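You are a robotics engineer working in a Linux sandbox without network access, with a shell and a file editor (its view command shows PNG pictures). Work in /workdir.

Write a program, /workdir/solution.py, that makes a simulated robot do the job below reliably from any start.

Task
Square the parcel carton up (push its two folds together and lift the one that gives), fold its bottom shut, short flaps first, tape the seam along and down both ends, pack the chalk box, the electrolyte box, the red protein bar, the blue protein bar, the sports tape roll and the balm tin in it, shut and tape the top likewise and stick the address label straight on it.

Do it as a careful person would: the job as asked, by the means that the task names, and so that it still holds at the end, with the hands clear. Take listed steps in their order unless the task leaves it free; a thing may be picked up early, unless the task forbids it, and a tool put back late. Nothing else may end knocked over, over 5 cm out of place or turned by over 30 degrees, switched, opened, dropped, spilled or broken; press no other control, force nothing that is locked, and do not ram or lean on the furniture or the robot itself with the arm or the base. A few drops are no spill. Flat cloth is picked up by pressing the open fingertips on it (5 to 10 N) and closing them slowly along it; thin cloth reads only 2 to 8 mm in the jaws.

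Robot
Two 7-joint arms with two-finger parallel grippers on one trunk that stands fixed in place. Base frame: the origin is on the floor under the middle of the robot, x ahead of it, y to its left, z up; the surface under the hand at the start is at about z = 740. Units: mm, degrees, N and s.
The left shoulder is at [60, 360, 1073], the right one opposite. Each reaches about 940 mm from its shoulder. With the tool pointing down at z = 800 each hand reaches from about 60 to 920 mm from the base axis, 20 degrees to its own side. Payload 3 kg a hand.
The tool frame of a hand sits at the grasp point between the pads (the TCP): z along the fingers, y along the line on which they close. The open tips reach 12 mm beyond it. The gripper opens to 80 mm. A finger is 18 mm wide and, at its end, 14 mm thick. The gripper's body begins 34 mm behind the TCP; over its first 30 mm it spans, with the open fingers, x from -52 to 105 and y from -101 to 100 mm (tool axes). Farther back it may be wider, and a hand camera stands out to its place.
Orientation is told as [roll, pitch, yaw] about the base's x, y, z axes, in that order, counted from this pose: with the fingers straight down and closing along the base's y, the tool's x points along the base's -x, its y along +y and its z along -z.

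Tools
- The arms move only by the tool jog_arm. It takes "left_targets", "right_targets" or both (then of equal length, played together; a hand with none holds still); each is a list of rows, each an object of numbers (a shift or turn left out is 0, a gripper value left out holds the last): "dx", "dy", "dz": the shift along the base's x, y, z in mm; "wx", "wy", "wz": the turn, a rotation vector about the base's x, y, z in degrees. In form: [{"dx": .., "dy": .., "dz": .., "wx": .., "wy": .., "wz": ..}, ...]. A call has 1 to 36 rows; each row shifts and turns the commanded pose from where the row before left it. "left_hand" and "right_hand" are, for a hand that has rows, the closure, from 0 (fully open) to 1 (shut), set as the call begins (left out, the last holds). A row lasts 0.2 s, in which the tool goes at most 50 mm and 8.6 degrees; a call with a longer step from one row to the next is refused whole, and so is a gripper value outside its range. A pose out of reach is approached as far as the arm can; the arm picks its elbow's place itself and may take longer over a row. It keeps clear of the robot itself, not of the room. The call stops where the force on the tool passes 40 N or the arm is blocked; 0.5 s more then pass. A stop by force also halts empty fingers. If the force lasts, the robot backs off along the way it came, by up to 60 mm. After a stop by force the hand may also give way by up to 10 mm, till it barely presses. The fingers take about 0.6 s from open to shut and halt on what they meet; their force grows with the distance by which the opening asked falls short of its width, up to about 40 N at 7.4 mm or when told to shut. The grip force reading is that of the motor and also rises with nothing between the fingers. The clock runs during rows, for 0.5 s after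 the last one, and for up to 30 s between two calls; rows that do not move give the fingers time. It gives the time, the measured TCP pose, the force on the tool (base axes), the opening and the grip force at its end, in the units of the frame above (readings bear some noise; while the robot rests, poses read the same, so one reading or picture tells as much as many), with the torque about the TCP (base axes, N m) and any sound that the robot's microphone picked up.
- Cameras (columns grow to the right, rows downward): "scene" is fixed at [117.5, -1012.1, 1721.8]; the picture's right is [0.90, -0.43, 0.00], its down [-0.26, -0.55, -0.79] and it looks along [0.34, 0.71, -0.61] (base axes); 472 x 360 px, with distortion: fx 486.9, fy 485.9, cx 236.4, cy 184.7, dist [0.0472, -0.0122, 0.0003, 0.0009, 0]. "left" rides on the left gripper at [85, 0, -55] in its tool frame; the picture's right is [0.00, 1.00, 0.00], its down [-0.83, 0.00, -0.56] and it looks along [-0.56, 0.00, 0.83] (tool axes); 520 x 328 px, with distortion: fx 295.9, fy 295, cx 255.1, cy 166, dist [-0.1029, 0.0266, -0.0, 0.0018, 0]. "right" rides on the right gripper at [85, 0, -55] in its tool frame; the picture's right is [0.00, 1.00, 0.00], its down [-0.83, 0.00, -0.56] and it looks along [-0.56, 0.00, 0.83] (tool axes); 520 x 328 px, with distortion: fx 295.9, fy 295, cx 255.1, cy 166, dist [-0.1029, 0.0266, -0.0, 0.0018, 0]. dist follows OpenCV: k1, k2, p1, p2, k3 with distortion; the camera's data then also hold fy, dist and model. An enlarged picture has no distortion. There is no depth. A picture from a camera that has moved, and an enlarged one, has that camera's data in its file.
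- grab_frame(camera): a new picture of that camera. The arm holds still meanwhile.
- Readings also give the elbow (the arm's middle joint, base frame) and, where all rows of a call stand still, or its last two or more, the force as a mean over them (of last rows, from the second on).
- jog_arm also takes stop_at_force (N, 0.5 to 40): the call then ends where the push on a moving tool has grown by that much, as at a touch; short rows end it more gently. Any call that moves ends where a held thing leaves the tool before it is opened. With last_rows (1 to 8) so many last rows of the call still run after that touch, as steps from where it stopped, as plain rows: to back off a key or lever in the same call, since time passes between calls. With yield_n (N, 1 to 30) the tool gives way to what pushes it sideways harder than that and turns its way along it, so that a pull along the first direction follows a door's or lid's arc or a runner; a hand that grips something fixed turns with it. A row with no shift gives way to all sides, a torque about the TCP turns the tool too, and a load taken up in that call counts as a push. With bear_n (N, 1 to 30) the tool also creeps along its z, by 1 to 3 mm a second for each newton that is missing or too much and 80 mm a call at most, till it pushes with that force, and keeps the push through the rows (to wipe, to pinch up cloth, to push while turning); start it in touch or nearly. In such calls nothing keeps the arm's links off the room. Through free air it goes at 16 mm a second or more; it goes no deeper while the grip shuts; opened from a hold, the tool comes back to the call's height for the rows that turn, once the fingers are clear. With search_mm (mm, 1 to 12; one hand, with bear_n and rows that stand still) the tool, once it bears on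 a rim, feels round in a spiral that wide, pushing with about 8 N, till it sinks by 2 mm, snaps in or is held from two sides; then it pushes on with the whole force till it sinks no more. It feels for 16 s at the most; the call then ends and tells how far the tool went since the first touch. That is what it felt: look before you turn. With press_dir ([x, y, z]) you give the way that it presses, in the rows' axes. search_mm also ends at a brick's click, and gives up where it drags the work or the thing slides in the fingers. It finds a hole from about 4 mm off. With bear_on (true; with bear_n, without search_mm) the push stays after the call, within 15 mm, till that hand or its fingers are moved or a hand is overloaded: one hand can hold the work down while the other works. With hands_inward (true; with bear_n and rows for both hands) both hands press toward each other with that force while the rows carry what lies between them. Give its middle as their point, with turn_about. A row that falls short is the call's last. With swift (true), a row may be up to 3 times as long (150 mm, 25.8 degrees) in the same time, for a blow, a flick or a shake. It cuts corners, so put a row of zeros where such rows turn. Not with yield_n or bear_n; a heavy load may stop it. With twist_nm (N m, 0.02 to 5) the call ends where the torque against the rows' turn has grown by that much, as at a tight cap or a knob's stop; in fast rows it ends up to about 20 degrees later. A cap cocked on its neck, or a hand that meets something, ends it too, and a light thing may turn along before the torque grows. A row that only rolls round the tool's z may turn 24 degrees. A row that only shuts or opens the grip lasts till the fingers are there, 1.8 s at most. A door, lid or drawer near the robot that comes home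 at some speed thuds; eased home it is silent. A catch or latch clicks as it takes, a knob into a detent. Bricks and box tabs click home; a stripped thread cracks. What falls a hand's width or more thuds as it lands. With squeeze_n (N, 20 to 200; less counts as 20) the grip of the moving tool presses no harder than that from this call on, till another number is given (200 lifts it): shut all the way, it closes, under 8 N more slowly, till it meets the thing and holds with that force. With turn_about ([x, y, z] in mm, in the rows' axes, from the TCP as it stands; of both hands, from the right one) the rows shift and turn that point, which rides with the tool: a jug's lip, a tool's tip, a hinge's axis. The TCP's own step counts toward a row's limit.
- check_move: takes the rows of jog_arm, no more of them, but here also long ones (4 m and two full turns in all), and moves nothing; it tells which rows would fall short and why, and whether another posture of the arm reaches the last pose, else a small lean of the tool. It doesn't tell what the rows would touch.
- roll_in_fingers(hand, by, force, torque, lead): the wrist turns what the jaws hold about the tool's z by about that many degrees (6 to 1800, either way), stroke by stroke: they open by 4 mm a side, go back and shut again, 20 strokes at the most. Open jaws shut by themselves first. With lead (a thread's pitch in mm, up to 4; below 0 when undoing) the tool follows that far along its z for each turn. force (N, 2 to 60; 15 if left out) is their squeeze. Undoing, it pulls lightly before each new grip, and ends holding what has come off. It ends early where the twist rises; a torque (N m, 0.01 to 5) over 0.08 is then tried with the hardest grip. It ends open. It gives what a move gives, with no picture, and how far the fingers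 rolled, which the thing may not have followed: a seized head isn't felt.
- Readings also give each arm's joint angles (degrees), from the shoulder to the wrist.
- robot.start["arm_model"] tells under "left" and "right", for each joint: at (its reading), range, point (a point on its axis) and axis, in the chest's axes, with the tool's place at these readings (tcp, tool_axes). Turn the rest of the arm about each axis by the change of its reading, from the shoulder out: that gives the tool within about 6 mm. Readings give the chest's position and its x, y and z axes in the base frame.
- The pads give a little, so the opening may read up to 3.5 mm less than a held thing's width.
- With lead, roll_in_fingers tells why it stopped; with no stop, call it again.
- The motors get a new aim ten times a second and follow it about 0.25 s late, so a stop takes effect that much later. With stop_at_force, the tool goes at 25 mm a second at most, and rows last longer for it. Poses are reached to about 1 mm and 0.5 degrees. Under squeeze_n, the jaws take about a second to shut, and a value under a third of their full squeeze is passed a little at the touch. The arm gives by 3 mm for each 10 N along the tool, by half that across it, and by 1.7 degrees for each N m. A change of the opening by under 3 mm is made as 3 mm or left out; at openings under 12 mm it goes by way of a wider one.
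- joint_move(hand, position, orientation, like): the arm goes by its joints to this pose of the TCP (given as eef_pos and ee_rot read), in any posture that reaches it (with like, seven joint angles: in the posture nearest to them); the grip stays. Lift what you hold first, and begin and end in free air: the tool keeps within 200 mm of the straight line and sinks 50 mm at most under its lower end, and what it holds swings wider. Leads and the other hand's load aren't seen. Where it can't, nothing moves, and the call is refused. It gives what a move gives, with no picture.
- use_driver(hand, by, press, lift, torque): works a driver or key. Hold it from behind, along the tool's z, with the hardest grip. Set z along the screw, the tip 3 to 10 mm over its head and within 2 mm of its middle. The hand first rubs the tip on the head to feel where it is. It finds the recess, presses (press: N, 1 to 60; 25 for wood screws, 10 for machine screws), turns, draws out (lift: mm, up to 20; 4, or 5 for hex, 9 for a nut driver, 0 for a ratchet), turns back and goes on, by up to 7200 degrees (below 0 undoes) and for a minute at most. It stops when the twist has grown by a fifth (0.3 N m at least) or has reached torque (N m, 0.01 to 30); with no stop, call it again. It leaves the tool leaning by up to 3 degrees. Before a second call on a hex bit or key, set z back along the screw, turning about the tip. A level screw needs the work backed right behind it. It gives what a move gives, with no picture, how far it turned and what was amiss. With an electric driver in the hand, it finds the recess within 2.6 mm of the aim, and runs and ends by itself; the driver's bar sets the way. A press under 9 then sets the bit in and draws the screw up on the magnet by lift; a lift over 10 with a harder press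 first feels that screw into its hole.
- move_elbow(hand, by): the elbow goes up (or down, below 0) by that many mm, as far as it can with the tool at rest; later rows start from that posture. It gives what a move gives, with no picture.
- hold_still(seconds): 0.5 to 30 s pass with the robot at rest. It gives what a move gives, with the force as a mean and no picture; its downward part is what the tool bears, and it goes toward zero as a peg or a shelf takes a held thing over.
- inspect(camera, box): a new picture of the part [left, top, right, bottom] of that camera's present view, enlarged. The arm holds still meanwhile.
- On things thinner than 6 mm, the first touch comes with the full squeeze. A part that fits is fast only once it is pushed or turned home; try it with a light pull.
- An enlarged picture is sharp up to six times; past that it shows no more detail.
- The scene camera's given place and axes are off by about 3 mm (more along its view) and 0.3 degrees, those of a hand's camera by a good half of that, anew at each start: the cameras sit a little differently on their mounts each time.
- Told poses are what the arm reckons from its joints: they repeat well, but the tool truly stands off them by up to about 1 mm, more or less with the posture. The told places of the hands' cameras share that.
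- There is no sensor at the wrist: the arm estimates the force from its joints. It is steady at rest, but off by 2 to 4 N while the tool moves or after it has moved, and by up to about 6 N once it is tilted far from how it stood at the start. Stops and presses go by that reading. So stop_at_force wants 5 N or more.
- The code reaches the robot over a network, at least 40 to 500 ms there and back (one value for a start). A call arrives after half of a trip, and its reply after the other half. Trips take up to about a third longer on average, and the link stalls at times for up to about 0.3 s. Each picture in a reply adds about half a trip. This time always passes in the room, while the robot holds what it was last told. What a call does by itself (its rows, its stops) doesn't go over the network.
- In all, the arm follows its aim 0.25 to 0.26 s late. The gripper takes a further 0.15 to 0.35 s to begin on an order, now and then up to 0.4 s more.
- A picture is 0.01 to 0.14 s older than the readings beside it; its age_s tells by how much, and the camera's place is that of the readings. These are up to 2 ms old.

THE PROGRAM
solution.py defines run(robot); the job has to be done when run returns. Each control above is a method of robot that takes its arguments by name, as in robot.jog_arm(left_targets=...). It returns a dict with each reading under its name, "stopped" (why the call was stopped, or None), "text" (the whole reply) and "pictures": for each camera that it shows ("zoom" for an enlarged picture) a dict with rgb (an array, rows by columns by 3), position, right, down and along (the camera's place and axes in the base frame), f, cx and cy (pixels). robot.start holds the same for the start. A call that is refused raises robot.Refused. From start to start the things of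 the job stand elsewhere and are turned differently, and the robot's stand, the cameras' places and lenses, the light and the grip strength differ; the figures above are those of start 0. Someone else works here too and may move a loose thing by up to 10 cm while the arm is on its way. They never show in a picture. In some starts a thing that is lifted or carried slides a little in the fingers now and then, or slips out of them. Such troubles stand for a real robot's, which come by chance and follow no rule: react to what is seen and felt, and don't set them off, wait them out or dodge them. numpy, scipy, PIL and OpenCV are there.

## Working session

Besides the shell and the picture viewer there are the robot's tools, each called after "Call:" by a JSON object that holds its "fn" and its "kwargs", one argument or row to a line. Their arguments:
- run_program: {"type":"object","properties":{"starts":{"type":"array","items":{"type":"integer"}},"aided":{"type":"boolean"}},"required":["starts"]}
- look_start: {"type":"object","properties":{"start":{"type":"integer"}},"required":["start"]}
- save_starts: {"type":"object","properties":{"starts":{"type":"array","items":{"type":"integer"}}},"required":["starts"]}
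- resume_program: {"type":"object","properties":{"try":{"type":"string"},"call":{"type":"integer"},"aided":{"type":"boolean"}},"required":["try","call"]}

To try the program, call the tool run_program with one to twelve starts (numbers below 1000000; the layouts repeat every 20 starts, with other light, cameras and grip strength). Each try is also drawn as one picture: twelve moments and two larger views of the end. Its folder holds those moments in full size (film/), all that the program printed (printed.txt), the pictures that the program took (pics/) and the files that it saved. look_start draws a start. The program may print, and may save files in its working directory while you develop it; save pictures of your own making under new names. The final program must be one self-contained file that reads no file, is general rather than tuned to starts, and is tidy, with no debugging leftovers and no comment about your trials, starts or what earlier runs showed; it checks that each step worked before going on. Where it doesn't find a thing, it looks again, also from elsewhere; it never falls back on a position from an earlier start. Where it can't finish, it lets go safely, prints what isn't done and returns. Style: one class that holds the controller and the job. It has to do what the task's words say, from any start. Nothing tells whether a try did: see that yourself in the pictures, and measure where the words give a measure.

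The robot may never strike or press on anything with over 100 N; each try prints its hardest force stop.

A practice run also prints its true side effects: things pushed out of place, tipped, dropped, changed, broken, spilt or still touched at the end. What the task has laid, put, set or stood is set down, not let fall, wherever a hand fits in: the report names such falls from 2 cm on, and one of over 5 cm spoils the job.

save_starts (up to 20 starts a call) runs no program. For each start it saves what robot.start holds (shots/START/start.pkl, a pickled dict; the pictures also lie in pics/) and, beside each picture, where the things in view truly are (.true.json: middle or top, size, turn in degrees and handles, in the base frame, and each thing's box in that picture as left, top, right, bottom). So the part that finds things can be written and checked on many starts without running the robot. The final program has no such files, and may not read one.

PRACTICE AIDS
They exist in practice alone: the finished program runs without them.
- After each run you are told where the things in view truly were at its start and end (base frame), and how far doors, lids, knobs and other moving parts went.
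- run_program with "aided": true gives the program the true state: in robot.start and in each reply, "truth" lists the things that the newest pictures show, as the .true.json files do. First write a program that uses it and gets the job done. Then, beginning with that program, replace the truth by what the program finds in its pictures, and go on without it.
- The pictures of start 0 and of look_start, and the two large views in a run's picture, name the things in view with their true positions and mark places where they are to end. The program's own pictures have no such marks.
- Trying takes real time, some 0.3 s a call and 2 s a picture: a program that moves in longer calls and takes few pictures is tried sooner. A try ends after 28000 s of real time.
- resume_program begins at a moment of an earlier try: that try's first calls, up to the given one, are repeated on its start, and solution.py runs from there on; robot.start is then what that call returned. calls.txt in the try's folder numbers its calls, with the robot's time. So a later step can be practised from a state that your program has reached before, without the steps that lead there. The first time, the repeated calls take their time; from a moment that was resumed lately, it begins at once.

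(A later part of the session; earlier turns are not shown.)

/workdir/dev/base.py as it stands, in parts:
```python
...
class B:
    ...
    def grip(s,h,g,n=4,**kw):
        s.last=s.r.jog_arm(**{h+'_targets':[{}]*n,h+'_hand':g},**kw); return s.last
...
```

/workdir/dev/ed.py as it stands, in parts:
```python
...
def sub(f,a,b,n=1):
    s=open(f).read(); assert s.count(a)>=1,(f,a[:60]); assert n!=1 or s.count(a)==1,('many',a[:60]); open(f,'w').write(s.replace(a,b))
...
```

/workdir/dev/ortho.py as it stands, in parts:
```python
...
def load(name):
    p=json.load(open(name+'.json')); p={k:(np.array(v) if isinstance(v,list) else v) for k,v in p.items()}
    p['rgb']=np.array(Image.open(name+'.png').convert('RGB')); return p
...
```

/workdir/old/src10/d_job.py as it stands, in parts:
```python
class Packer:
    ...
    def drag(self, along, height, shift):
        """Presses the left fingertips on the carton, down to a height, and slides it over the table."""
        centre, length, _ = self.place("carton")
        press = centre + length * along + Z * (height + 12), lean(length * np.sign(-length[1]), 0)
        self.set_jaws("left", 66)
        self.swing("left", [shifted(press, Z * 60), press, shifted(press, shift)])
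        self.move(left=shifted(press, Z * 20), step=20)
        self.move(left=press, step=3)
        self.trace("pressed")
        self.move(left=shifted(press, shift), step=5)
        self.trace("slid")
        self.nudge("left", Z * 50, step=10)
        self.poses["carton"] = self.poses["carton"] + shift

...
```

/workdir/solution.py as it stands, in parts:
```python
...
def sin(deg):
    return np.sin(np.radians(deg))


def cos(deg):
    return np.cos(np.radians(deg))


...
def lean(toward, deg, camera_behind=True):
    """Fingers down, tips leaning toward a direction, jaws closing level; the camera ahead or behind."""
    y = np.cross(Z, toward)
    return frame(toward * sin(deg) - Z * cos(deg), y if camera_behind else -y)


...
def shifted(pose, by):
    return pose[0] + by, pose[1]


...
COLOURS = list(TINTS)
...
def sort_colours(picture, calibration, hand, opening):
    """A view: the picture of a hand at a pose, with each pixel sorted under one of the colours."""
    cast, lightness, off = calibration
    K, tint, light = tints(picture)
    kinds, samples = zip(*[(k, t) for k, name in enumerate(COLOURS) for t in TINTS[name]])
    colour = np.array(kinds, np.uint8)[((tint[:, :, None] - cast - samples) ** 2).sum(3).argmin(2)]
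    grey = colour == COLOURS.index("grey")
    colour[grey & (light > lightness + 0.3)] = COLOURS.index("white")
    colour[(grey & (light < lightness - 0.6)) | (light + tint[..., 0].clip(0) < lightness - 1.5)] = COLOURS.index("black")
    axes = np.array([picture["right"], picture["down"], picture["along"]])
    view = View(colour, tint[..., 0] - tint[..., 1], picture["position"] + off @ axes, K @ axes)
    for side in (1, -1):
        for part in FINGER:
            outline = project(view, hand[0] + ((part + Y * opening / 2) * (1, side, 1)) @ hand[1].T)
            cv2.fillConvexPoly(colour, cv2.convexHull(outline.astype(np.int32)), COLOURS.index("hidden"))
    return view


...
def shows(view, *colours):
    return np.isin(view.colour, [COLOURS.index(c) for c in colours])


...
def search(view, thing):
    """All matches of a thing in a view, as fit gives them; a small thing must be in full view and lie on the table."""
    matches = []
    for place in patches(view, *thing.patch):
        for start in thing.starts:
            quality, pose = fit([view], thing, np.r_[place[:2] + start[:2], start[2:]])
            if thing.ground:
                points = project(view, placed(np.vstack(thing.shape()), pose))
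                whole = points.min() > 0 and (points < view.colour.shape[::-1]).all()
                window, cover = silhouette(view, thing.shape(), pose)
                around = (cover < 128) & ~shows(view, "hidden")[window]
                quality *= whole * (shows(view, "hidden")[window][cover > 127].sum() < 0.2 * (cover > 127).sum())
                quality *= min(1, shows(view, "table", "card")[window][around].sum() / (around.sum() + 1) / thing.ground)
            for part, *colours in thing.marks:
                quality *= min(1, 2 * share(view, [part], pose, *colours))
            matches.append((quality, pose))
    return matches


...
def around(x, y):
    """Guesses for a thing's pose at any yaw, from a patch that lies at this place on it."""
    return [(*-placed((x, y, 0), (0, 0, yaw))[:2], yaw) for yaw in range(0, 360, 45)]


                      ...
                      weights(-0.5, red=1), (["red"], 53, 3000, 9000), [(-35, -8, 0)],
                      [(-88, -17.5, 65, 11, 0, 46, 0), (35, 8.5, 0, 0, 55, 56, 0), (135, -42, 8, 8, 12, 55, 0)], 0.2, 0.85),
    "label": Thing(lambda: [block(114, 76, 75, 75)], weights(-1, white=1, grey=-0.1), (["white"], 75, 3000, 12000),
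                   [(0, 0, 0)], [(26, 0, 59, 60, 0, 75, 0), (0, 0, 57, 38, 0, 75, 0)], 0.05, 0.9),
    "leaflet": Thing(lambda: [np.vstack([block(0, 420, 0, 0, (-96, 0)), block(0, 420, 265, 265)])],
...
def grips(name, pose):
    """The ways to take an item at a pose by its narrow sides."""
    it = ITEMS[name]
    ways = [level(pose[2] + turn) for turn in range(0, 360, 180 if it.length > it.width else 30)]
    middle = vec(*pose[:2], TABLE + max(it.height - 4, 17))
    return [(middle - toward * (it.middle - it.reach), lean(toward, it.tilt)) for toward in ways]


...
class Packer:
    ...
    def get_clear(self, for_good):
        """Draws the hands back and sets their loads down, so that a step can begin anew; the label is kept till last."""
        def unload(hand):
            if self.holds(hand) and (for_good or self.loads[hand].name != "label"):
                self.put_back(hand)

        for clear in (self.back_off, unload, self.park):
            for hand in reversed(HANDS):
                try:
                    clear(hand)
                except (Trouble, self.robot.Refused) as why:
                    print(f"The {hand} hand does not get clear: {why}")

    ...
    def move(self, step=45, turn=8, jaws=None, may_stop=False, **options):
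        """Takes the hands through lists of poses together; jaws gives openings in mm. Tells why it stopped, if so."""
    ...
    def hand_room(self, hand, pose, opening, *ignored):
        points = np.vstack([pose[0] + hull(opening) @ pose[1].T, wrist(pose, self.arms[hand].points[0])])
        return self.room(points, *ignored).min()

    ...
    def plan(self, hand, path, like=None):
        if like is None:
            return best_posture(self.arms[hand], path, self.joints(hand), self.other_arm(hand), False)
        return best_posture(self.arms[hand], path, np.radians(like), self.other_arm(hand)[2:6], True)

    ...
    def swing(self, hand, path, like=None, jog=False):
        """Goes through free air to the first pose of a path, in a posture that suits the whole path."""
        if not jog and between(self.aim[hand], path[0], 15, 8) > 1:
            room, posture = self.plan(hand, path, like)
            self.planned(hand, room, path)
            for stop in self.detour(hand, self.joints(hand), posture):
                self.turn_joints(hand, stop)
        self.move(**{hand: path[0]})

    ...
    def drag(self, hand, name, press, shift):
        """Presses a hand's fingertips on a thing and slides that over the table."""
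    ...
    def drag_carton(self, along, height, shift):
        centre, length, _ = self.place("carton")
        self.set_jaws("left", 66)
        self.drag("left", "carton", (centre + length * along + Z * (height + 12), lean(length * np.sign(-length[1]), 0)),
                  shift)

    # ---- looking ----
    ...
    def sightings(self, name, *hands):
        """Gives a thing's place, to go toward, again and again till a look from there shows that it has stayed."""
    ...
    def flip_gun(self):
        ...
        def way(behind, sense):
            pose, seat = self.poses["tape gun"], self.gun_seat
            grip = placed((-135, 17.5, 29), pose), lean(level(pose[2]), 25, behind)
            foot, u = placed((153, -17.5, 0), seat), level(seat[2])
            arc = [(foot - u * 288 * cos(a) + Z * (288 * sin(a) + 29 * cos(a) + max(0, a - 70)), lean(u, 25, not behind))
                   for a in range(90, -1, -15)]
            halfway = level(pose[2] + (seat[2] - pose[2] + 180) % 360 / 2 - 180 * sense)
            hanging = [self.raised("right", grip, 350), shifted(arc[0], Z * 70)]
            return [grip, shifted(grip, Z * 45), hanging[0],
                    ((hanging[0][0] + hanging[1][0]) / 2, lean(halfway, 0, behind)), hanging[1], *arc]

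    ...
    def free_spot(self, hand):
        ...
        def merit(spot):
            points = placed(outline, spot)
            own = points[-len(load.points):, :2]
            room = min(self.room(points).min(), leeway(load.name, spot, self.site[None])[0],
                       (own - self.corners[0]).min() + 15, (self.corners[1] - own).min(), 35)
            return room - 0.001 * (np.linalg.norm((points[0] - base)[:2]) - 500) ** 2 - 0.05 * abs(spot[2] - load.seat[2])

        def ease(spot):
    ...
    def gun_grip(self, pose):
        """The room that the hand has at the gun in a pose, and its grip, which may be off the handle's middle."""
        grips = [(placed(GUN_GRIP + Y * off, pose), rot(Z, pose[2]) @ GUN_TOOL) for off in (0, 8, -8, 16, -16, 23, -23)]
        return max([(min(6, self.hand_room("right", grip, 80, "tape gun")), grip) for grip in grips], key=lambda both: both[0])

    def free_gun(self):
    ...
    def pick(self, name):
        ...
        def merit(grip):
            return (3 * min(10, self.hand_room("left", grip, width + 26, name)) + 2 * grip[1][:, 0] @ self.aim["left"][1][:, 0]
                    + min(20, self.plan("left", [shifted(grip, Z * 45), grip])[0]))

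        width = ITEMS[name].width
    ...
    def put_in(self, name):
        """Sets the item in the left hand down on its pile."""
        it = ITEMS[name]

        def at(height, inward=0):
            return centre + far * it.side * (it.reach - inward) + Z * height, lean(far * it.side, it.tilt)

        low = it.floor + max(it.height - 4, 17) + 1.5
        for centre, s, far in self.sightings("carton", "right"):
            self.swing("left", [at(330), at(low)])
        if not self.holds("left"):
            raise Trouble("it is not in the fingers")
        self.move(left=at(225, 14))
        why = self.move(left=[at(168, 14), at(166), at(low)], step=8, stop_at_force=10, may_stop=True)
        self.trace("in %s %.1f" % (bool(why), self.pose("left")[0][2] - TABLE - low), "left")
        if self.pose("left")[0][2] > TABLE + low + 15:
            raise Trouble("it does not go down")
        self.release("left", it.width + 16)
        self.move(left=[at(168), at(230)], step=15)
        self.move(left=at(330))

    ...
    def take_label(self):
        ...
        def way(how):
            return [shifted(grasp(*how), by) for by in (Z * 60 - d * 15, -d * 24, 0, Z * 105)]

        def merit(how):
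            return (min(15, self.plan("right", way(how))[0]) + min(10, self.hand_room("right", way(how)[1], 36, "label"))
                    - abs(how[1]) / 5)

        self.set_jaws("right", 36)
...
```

```bash
cd /workdir && cat dev/mk.py dev/dbg.py dev/sum.sh dev/ed.py dev/e_drop.py; ls runs | tail -30; df -h . | tail -1; nproc
```

```text
#!/usr/bin/env python3
"""mk.py [stop=N] [resume=runs/NNN_startX:step] [set='python'] [extra=file]"""
import sys,glob,base64,pickle,ast
o=dict(a.split('=',1) for a in sys.argv[1:])
s=''.join(open(f).read() for f in sorted(glob.glob('/workdir/src/[a-y]_*.py')))+open('/workdir/dev/dbg.py').read()
if 'stop' in o: s+=f"STOP = {o['stop']}\n"
if 'resume' in o:
    d,k=o['resume'].split(':'); b=open(f'/workdir/runs/{d}/state{k}.pkl','rb').read()
    s+=f"RESUME = {base64.b64encode(b)!r}\n"; print('resume try',d,'call',pickle.loads(b)['n'])
if 'set' in o: s+=o['set']+'\n'
if 'extra' in o: s+=open(o['extra']).read()
ast.parse(s); open('/workdir/solution.py','w').write(s)


# ---- DEBUG ----
import json, time, pickle, base64, traceback
from PIL import Image
ARM_MODEL = {'left': {'at': [1.29, -12.35, 0.11, 143.59, -0.06, 48.71, 1.34], 'range': [[-164.0, 164.0], [-99.0, 99.0], [-164.0, 164.0], [6.0, 174.0], [-164.0, 164.0], [-33.0, 179.0], [-209.0, 119.0]], 'point': [[60.0, 360.0, 0.0], [60.0, 360.0, 0.0], [-7.6, 361.5, 308.7], [73.0, 359.5, 326.3], [416.0, 351.3, 135.3], [416.0, 351.3, 135.3], [504.1, 349.2, 28.3]], 'axis': [[0.0, 0.0, -1.0], [0.0225, 0.9997, 0.0], [0.2139, -0.0048, -0.9768], [0.0244, 0.9997, 0.0004], [-0.7518, 0.0181, 0.6592], [0.0251, 0.9997, 0.0012], [-0.0009, -0.0012, 1.0]], 'slides': [False, False, False, False, False, False, False], 'tcp': [504.2, 349.3, -71.7], 'tool_axes': [[-1.0, 0.0018, -0.0009], [0.0018, 1.0, 0.0012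], [0.0009, 0.0012, -1.0]]}, 'right': {'at': [30.84, -3.15, 4.28, 127.99, 0.32, 55.28, 34.98], 'range': [[-164.0, 164.0], [-99.0, 99.0], [-164.0, 164.0], [6.0, 174.0], [-164.0, 164.0], [-33.0, 179.0], [-209.0, 119.0]], 'point': [[60.0, -360.0, 0.0], [60.0, -360.0, 0.0], [45.1, -368.9, 315.5], [112.5, -321.5, 320.0], [409.2, -113.6, 168.3], [409.2, -113.6, 168.3], [481.1, -63.4, 61.1]], 'axis': [[0.0, 0.0, 1.0], [-0.5126, 0.8586, 0.0], [-0.0471, -0.0281, 0.9985], [-0.5752, 0.818, -0.0041], [0.6726, 0.4701, -0.5715], [-0.5726, 0.8198, 0.0005], [-0.0023, -0.001, -1.0]], 'slides': [False, False, False, False, False, False, False], 'tcp': [480.9, -63.5, -38.9], 'tool_axes': [[-1.0, 0.0008, 0.0023], [0.0008, 1.0, -0.001], [-0.0023, -0.001, -1.0]]}}
MAXT = 4; PICS = True; JOINTS = (); STOP = None; RESUME = None; TORQUE = ()
PAL = dict(table=(60,90,110),grey=(128,128,128),card=(190,140,90),red=(255,0,0),green=(0,200,0),blue=(0,0,255),purple=(170,0,220),yellow=(255,255,0),orange=(255,130,0),white=(255,255,255),black=(0,0,0),hidden=(255,170,200))
SHAPES = dict(FLAT=FLAT, LYING=LYING_TUBE, STANDING=STANDING_TUBE, SIDE=ON_ITS_SIDE, **{f'{n}{t}': d[t] for n, d in dict(OPEN=OPEN, HALF=HALF_OPEN, SHUT=SHUT).items() for t in d})
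def shape_name(t): return [n for n, s in SHAPES.items() if s is t][0]
def log(*a):
    print(*a, file=open('log.txt', 'a'))
class Stop(BaseException): pass
class Proxy:
    def __init__(s, r): s.r = r; s.n = 0; s.start = r.start; s.Refused = r.Refused; s.heard = []; s.T = {}
    def __getattr__(s, name):
        def call(**k):
            s.n += 1
            try: rep = getattr(s.r, name)(**k)
            except s.Refused as w: log('   refused', name, str(w)[:100]); raise
            s.heard += [l.split(':', 1)[-1].strip() for l in rep['text'].split('\n') if 'heard' in l]
            if name == 'grab_frame': s.T = {t['name']: t for t in rep.get('truth', [])}
            if rep['stopped'] and not k.get('stop_at_force'): log('   STOPPED #%d' % s.n, name, rep['stopped'][:150])
            return rep
        return call
def _keep(pic, name):
    Image.fromarray(pic['rgb']).save(f'{name}.png')
    json.dump({k: (v.tolist() if isinstance(v, np.ndarray) else v) for k, v in pic.items() if k != 'rgb'}, open(f'{name}.json', 'w'))
def _state(self):
    return dict(n=self.robot.n, cameras=self.cameras, poses=self.poses, shape=shape_name(self.things['carton']), site=self.site, loads={h: tuple(l) for h, l in self.loads.items()}, aim=self.aim,
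                extra={k: v for k, v in vars(self).items() if k not in ('robot', 'last', 'arms', 'aim', 'loads', 'cameras', 'things', 'poses', 'site', 'raw', 'steps', 'truths', 'pic')}, model=self.robot.start['arm_model'])
def _trace(self, tag, cam='scene'):
    self.k = getattr(self, 'k', 0) + 1
    if tag.startswith('=='):
        self.step = getattr(self, 'step', -1) + 1
        pickle.dump(_state(self), open(f'state{self.step}.pkl', 'wb'))
        log(tag, 'step', self.step, '#%d' % self.robot.n, 't%.0f' % self.last['clock'])
        if STOP is not None and self.step >= STOP: raise Stop
        return
    T = {}
    if PICS and cam:
        _keep(self.robot.grab_frame(camera=cam)['pictures'][cam], f't{self.k:03d}_' + tag.split()[0]); T = self.robot.T
    c = T.get('parcel carton', {})
    ang = {''.join(w[0] for w in n.split()[2:]) if not n.startswith('parcel carton b') else 'k' + ''.join(w[0] for w in n.split()[3:]): t['now'] for n, t in T.items() if 'now' in t}
    f = lambda h: str(np.round(self.last[h + '_wrist_force']).astype(int).tolist()).replace(' ', '') + (' T' + str(np.round(self.last[h + '_ft_torque'], 2).tolist()).replace(' ', '') if h in TORQUE else '') + ' o%.1f' % self.opening(h) + (' g%.0f' % self.last[h + '_grasp_force'] if tag.startswith('lifted') and h == 'right' else '') + ' m%.0f' % np.degrees(np.minimum(self.joints(h) - self.arms[h].low, self.arms[h].high - self.joints(h))).min()
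    log(f'{self.k}', tag, '#%d t%.0f' % (self.robot.n, self.last['clock']), *([[int(x) for x in c['centre']], c.get('yaw'), c.get('tilt')] if c else []), ' '.join(f'{k}={v:.0f}' for k, v in sorted(ang.items()) if abs(v) > 2.5 and abs(v - 90) > 2.5), 'L', f('left'), 'R', f('right'), *dict.fromkeys(self.robot.heard))
    self.robot.heard = []
def _true(self, name, pose):
    T = self.truths
    if name != 'carton':
        t = [t for n, t in T.items() if n.endswith({'label': 'address label'}.get(name, name))]
        return '' if not t or name == 'leaflet' else 'err %.1f %.1f %.1f' % (*(pose[:2] - t[0]['centre'][:2]), wrap(pose[2] - t[0]['yaw'], 90))
    s = shape_name(self.things[name]); cs = []; ss = []
    if s == 'FLAT' and 'parcel carton' in T:
        t = T['parcel carton']; return 'err %.1f %.1f %.1f' % (*(pose[:2] - t['centre'][:2] - 85 * level(t['yaw'])[:2]), wrap(pose[2] - t['yaw'], 90))
    if s[:4] in ('OPEN', 'HALF', 'SHUT'):
        for n, t in T.items():
            if 'flap' in n and 'pivot' in t:
                ax = unit(vec(*t['axis'][:2], 0)); long = n.split()[2] in ('front', 'back'); nr = np.cross(ax, Z)
                cs.append(min([vec(*t['pivot'][:2], 0) + k * nr * (87 if long else 121.5) for k in (1, -1)], key=lambda p: np.linalg.norm(p[:2] - pose[:2])))
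                if long: ss.append(wrap(pose[2] - heading(ax), 180))
        if cs: return 'err %.1f %.1f %.1f' % (*(pose[:2] - np.mean(cs, 0)[:2]), np.mean(ss) if ss else np.nan)
    return ' '.join('%.0f' % t['now'] for n, t in T.items() if 'now' in t and 'flap' not in n)
def _seen(self, name, matches, views):
    self.k = getattr(self, 'k', 0) + 1
    quality, pose, thing = max(matches, key=lambda m: m[0])
    if name in self.fallen:
        log('      forms', *['%.2f' % max([m[0] for m in matches if m[2] is f] + [0]) for f in FORMS[name]], *[(t['centre'], t['yaw'], t['tilt']) for n, t in self.truths.items() if n.endswith(name)])
    log(f'{self.k}   see', shape_name(thing) if name == 'carton' else name, 'q%.2f' % quality, None if pose is None else pose.round().astype(int).tolist(), '' if pose is None else _true(self, name, pose), '' if quality >= thing.least else 'FAIL')
    if len(views) <= 2:
        ims = []
        for v in views:
            im = np.array([PAL[c] for c in COLOURS], np.uint8)[v.colour]; raw = self.raw.get(id(v.colour), im).copy()
            if pose is not None:
                w, c = silhouette(v, thing.shape(*pose[3:]), pose); m = (c > 127).astype(np.uint8); e = m - cv2.erode(m, np.ones((3, 3))); im[w][e > 0] = raw[w][e > 0] = (0, 255, 255)
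            ims.append(np.vstack([raw, im]))
        Image.fromarray(np.hstack(ims)).save(f's{self.k:03d}_{name.split()[0]}.png')
        pickle.dump(dict(name=name, shape=shape_name(self.things['carton']), pose=pose, before=self.poses.get(name), views=[tuple(v) for v in views], truth=self.truths), open(f's{self.k:03d}.pkl', 'wb'))
        self.truths = {}
_snap = Packer.snap; _look = Packer.look
def _snap2(self, hand):
    pic = _snap(self, hand); self.truths.update(self.robot.T); self.pic = pic
    return pic
def _look2(self, hand):
    v = _look(self, hand); p = self.pic
    self.raw = dict(list(self.raw.items())[-3:]); self.raw[id(v.colour)] = cv2.undistort(p['rgb'], np.array([[p['f'], 0, p['cx']], [0, p['fy'], p['cy']], [0, 0, 1]]), np.array(p['dist'])); del self.pic
    return v
def _planned(self, hand, room, path):
    if room < 8: log('      plan', hand, 'room %.0f' % room, path[0][0].round())
_move = Packer.move; _tj = Packer.turn_joints
def _move2(self, *a, **k):
    try: return _move(self, *a, **k)
    finally:
        for h in JOINTS:
            if h in k: log('      q', h[0], np.degrees(self.joints(h)).round().astype(int).tolist(), self.pose(h)[0].round().astype(int).tolist())
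def _tj2(self, hand, goal, *a):
    _tj(self, hand, goal, *a)
    if hand in JOINTS: log('      J', np.degrees(goal).round().astype(int).tolist(), '->', np.degrees(self.joints(hand)).round().astype(int).tolist())
def _trouble(self):
    log('TROUBLE', *[f'{f.name}:{f.lineno}' for f in traceback.extract_tb(__import__('sys').exc_info()[2])][1:-1], repr(__import__('sys').exc_info()[1])[:200]); self.trace('trouble')
    for h in HANDS: log('    ', h, self.pose(h)[0].round().astype(int).tolist(), np.degrees(self.joints(h)).round().astype(int).tolist())
    self.troubles = getattr(self, 'troubles', 0) + 1
    if self.troubles > MAXT: raise Stop
def _inside(self, name, view, spots):
    self.k += 1; c, s, far = self.place('carton'); t = [t for n, t in self.truths.items() if n.endswith(name)]
    log(self.k, '  inside', name, '%.4f' % spots, *[('true', int((t['centre'] - c) @ s), int((t['centre'] - c) @ far), int(t['centre'][2] - TABLE), int(wrap(t['yaw'] - heading(s), 90)), t['tilt']) for t in t])
    Image.fromarray(np.vstack([self.raw[id(view.colour)], np.array([PAL[c] for c in COLOURS], np.uint8)[view.colour]])).save(f's{self.k:03d}_inside.png'); self.truths = {}
Packer.trace = _trace; Packer.seen = _seen; Packer.planned = _planned; Packer.snap = _snap2; Packer.look = _look2; Packer.move = _move2; Packer.turn_joints = _tj2; Packer.trouble = _trouble; Packer.inside = _inside
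def begin(robot):
    S = pickle.loads(base64.b64decode(RESUME)) if RESUME else None
    if 'arm_model' not in robot.start: robot.start['arm_model'] = S['model'] if S else ARM_MODEL
    b = Packer(Proxy(robot)); b.raw = {}; b.truths = {}
    if S:
        b.robot.n = S['n']; b.things['carton'] = SHAPES[S['shape']]; vars(b).update(S['extra']); b.step -= 1
        for k in ('cameras', 'poses', 'site', 'aim'): setattr(b, k, S[k])
        b.loads = {h: Load(*l) for h, l in S['loads'].items()}
        steps = b.steps; first = b.step + 1; b.steps = lambda: steps()[first:]
    return b
def run(robot):
    b = begin(robot); t0 = time.process_time()
    try: b.run()
    except Stop: pass
    except Exception: log(traceback.format_exc()); raise
    log('end t%.0f cpu %.0f' % (b.last['clock'], time.process_time() - t0))
#!/bin/bash
# sum.sh RUN : the gist of each start's log
cd /workdir/runs
for d in $1_start*; do echo "== $d $(tail -1 $d/log.txt) $(grep '^==' $d/log.txt | tail -1 | cut -c1-40)"
grep -E "FAIL|TROUBLE|STOPPED|refused|swing-?[0-9]| plan |Traceback|Error|^[0-9]+ end q|aside [a-z]" $d/log.txt | sed -E "s/ #[0-9]+ t[0-9]+ .* L \[.*//; s/; the commanded.*//; s/_(move|tj)2:[0-9]+ //" | cut -c1-${2:-170} | head -${3:-12}
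grep -E "inside" $d/log.txt | sed -E "s/ +inside ([a-z]+)[a-z ]* / \1 /; s/'true', //" | tr -d ',' | tr '\n' ';' | cut -c1-400; echo
done
A,B,C,D=['/workdir/src/'+n for n in('a_head.py','b_arm.py','c_see.py','d_job.py')]
def sub(f,a,b,n=1):
    s=open(f).read(); assert s.count(a)>=1,(f,a[:60]); assert n!=1 or s.count(a)==1,('many',a[:60]); open(f,'w').write(s.replace(a,b))
def between(f,a,b,new):
    s=open(f).read(); i=s.index(a); j=s.index(b,i); open(f,'w').write(s[:i]+new+s[j:])

def _drop(self, k):
    rng = np.random.default_rng(int(self.robot.start['right_eef_pos'][0] * 10) + 17 * k)
    load = self.loads['right']; seat = self.gun_home
    g = moved(load.grip, load.seat, seat)
    for _ in range(30):
        R = rot(Z, rng.uniform(-20, 20)) @ rot(X, (70, -70, 0)[k] + rng.uniform(-10, 10)) @ rot(Y, rng.uniform(0, 10) + 40 * (k == 2))
        p = (vec(seat[0] - 45, seat[1] - 10, TABLE + rng.uniform(130, 170) + 70 * (k == 2)), R @ g[1])
        if self.plan('right', [p])[0] > 10 and self.clearance('right', self.plan('right', [p])[1][None])[0] > -10: break
    self.swing('right', [p])
    self.set_jaws('right', 60, 8); self.holds('right')
    self.trace('dropped')
    log('   TRUE', [(t['centre'], t['yaw'], t['tilt']) for n, t in self.robot.T.items() if 'gun' in n])
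    self.get_clear(False)
def _redo(self):
    self.take_gun(); self.put_back('right', self.gun_home)
def _again(self, k):
    self.take_gun(); _drop(self, k)
def _edge(self, name):
    self.pick(name); load = self.loads['left']; g = load.grip
    ps = [(g[0] + Z * 85, rot(g[1][:, 0], a) @ g[1]) for a in (72, -72)]
    p = max(ps, key=lambda p: min(self.plan('left', [p])[0], self.hand_room('left', p, 60)))
    self.swing('left', [shifted(p, Z * 100), p]); self.move(left=p)
    self.set_jaws('left', 80, 8); self.holds('left'); self.nudge('left', Z * 100)
    self.trace('dropped')
    log('   TRUE', [(t['centre'], t['yaw'], t['tilt']) for n, t in self.robot.T.items() if n.endswith(name)])
def _repick(self, name):
    self.pick(name); self.put_back('left')
def _steps(self):
    return ([('survey', self.survey)]
      + [s for n in ('red protein bar', 'electrolyte box', 'sports tape roll') for s in (('edge', partial(_edge, self, n)), ('repick', partial(_repick, self, n)))]
      + [s for k in range(3) for s in (('drop', partial(_again, self, k)), ('redo', partial(_redo, self)))])
Packer.steps = _steps
084_start57
084_start59
084_start60
085_start42
085_start46
085_start57
085_start60
086_start100
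086_start101
086_start103
086_start106
086_start109
086_start112
086_start113
086_start117
087_start101
087_start104
087_start106
087_start107
087_start108
087_start111
087_start113
087_start116
088_start10
088_start12
088_start2
088_start8
089_start10
089_start18
089_start8
/dev/vda        252G  4.1G   78G   6% /
2
```

```bash
cd /workdir && cp -r src old/src14a && cat > dev/final.py <<'EOF'
#!/usr/bin/env python3
"""Builds the tidy solution.py from src/ (without the trace calls) and lists unused names and long lines."""
import ast,glob,sys,re
s=''.join(open(f).read() for f in sorted(glob.glob('/workdir/src/[a-y]_*.py')))
DBG={'trace','seen','planned','inside','trouble'}
def isdbg(n):
    if isinstance(n,ast.If) and not n.orelse: return all(map(isdbg,n.body))
    return isinstance(n,ast.Expr) and isinstance(n.value,ast.Call) and isinstance(n.value.func,ast.Attribute) and n.value.func.attr in DBG and getattr(n.value.func.value,'id','')=='self'
drop=set()
for n in ast.walk(ast.parse(s)):
    if isinstance(n,ast.stmt) and isdbg(n): drop|=set(range(n.lineno,n.end_lineno+1))
s=''.join(l for k,l in enumerate(s.splitlines(True),1) if k not in drop)
for a,b in [("room, posture = self.plan(hand, path, like)\n","_, posture = self.plan(hand, path, like)\n"),("why = self.move(left=[at(168","self.move(left=[at(168")]:
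    s=s.replace(a,b)
t=ast.parse(s)
out=sys.argv[1] if len(sys.argv)>1 else '/workdir/solution.py'
open(out,'w').write(s)
loads=[n.id for n in ast.walk(t) if isinstance(n,ast.Name) and isinstance(n.ctx,ast.Load)]+[n.attr for n in ast.walk(t) if isinstance(n,ast.Attribute) and isinstance(n.ctx,ast.Load)]
for n in ast.walk(t):
    if isinstance(n,ast.FunctionDef):
        if n.name not in loads and n.name not in('run','__init__'): print('unused def',n.name)
        st={x.id for x in ast.walk(n) if isinstance(x,ast.Name) and isinstance(x.ctx,ast.Store)}|{a.arg for a in n.args.args}
        ld={x.id for x in ast.walk(n) if isinstance(x,ast.Name) and isinstance(x.ctx,ast.Load)}
        for u in st-ld-{'_','self'}: print('unused var',n.name,u)
for n in t.body:
    for x in ast.walk(n) if isinstance(n,ast.Assign) else []:
        if isinstance(x,ast.Name) and isinstance(x.ctx,ast.Store) and x.id not in loads: print('unused global',x.id)
for k,l in enumerate(s.splitlines(),1):
    if len(l)>120: print('long',k,len(l),l.strip()[:70])
print(len(s.splitlines()),'lines')
EOF
python3 dev/final.py
```

```text
unused var put_in s
long 295 122 colour[(grey & (light < lightness - 0.6)) | (light + tint[..., 0].clip
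long 410 121 quality *= min(1, shows(view, "table", "card")[window][around].sum() /
long 519 124 [(-88, -17.5, 65, 11, 0, 46, 0), (35, 8.5, 0, 0, 55, 56, 0), (135, -42
long 619 121 """Draws the hands back and sets their loads down, so that a step can 
long 830 121 self.drag("left", "carton", (centre + length * along + Z * (height + 1
long 978 121 arc = [(foot - u * 288 * cos(a) + Z * (288 * sin(a) + 29 * cos(a) + ma
long 1038 122 return room - 0.001 * (np.linalg.norm((points[0] - base)[:2]) - 500) *
long 1341 127 return max([(min(6, self.hand_room("right", grip, 80, "tape gun")), gr
long 1502 127 return (3 * min(10, self.hand_room("left", grip, width + 26, name)) + 
long 1581 121 return (min(15, self.plan("right", way(how))[0]) + min(10, self.hand_r
1633 lines
```

```bash
cd /workdir && python3 - <<'EOF'
exec(open('/workdir/dev/ed.py').read())
sub(C,'''    colour[(grey & (light < lightness - 0.6)) | (light + tint[..., 0].clip(0) < lightness - 1.5)] = COLOURS.index("black")
''','''    dark = light + tint[..., 0].clip(0) < lightness - 1.5
    colour[dark | grey & (light < lightness - 0.6)] = COLOURS.index("black")
''')
sub(C,'''                around = (cover < 128) & ~shows(view, "hidden")[window]
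                quality *= whole * (shows(view, "hidden")[window][cover > 127].sum() < 0.2 * (cover > 127).sum())
                quality *= min(1, shows(view, "table", "card")[window][around].sum() / (around.sum() + 1) / thing.ground)
''','''                hidden, floor = shows(view, "hidden")[window], shows(view, "table", "card")[window]
                beside = (cover < 128) & ~hidden
                quality *= whole * (hidden[cover > 127].sum() < 0.2 * (cover > 127).sum())
                quality *= min(1, floor[beside].sum() / (beside.sum() + 1) / thing.ground)
''')
sub(C,'''                      [(-88, -17.5, 65, 11, 0, 46, 0), (35, 8.5, 0, 0, 55, 56, 0), (135, -42, 8, 8, 12, 55, 0)], 0.2, 0.85),
''','''                      [(-88, -17.5, 65, 11, 0, 46, 0), (35, 8.5, 0, 0, 55, 56, 0), (135, -42, 8, 8, 12, 55, 0)],
                      0.2, 0.85),
''')
sub(D,'"""Draws the hands back and sets their loads down, so that a step can begin anew; the label is kept till last."""','"""Draws the hands back and sets their loads down, so that a step can begin anew; the label stays in hand."""')
sub(D,'''        self.drag("left", "carton", (centre + length * along + Z * (height + 12), lean(length * np.sign(-length[1]), 0)),
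                  shift)
''','''        press = centre + length * along + Z * (height + 12), lean(length * np.sign(-length[1]), 0)
        self.drag("left", "carton", press, shift)
''')
sub(D,'''            arc = [(foot - u * 288 * cos(a) + Z * (288 * sin(a) + 29 * cos(a) + max(0, a - 70)), lean(u, 25, not behind))
                   for a in range(90, -1, -15)]
''','''            arc = [(foot - u * 288 * cos(a) + Z * (288 * sin(a) + 29 * cos(a) + max(0, a - 70)),
                    lean(u, 25, not behind)) for a in range(90, -1, -15)]
''')
sub(D,'''            return room - 0.001 * (np.linalg.norm((points[0] - base)[:2]) - 500) ** 2 - 0.05 * abs(spot[2] - load.seat[2])
''','''            reach = np.linalg.norm((points[0] - base)[:2])
            return room - 0.001 * (reach - 500) ** 2 - 0.05 * abs(spot[2] - load.seat[2])
''')
sub(D,'''        return max([(min(6, self.hand_room("right", grip, 80, "tape gun")), grip) for grip in grips], key=lambda both: both[0])
''','''        rooms = [min(6, self.hand_room("right", grip, 80, "tape gun")) for grip in grips]
        return max(rooms), grips[np.argmax(rooms)]
''')
sub(D,'''            return (3 * min(10, self.hand_room("left", grip, width + 26, name)) + 2 * grip[1][:, 0] @ self.aim["left"][1][:, 0]
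                    + min(20, self.plan("left", [shifted(grip, Z * 45), grip])[0]))
''','''            return (3 * min(10, self.hand_room("left", grip, width + 26, name))
                    + min(20, self.plan("left", [shifted(grip, Z * 45), grip])[0])
                    + 2 * grip[1][:, 0] @ self.aim["left"][1][:, 0])
''')
sub(D,'''            return (min(15, self.plan("right", way(how))[0]) + min(10, self.hand_room("right", way(how)[1], 36, "label"))
                    - abs(how[1]) / 5)
''','''            return (min(15, self.plan("right", way(how))[0]) - abs(how[1]) / 5
                    + min(10, self.hand_room("right", way(how)[1], 36, "label")))
''')
sub(D,'''        for centre, s, far in self.sightings("carton", "right"):
            self.swing("left", [at(330), at(low)])''','''        for centre, _, far in self.sightings("carton", "right"):
            self.swing("left", [at(330), at(low)])''')
EOF
python3 dev/final.py /tmp/final.py; python3 dev/mk.py
```

```text
1639 lines
```

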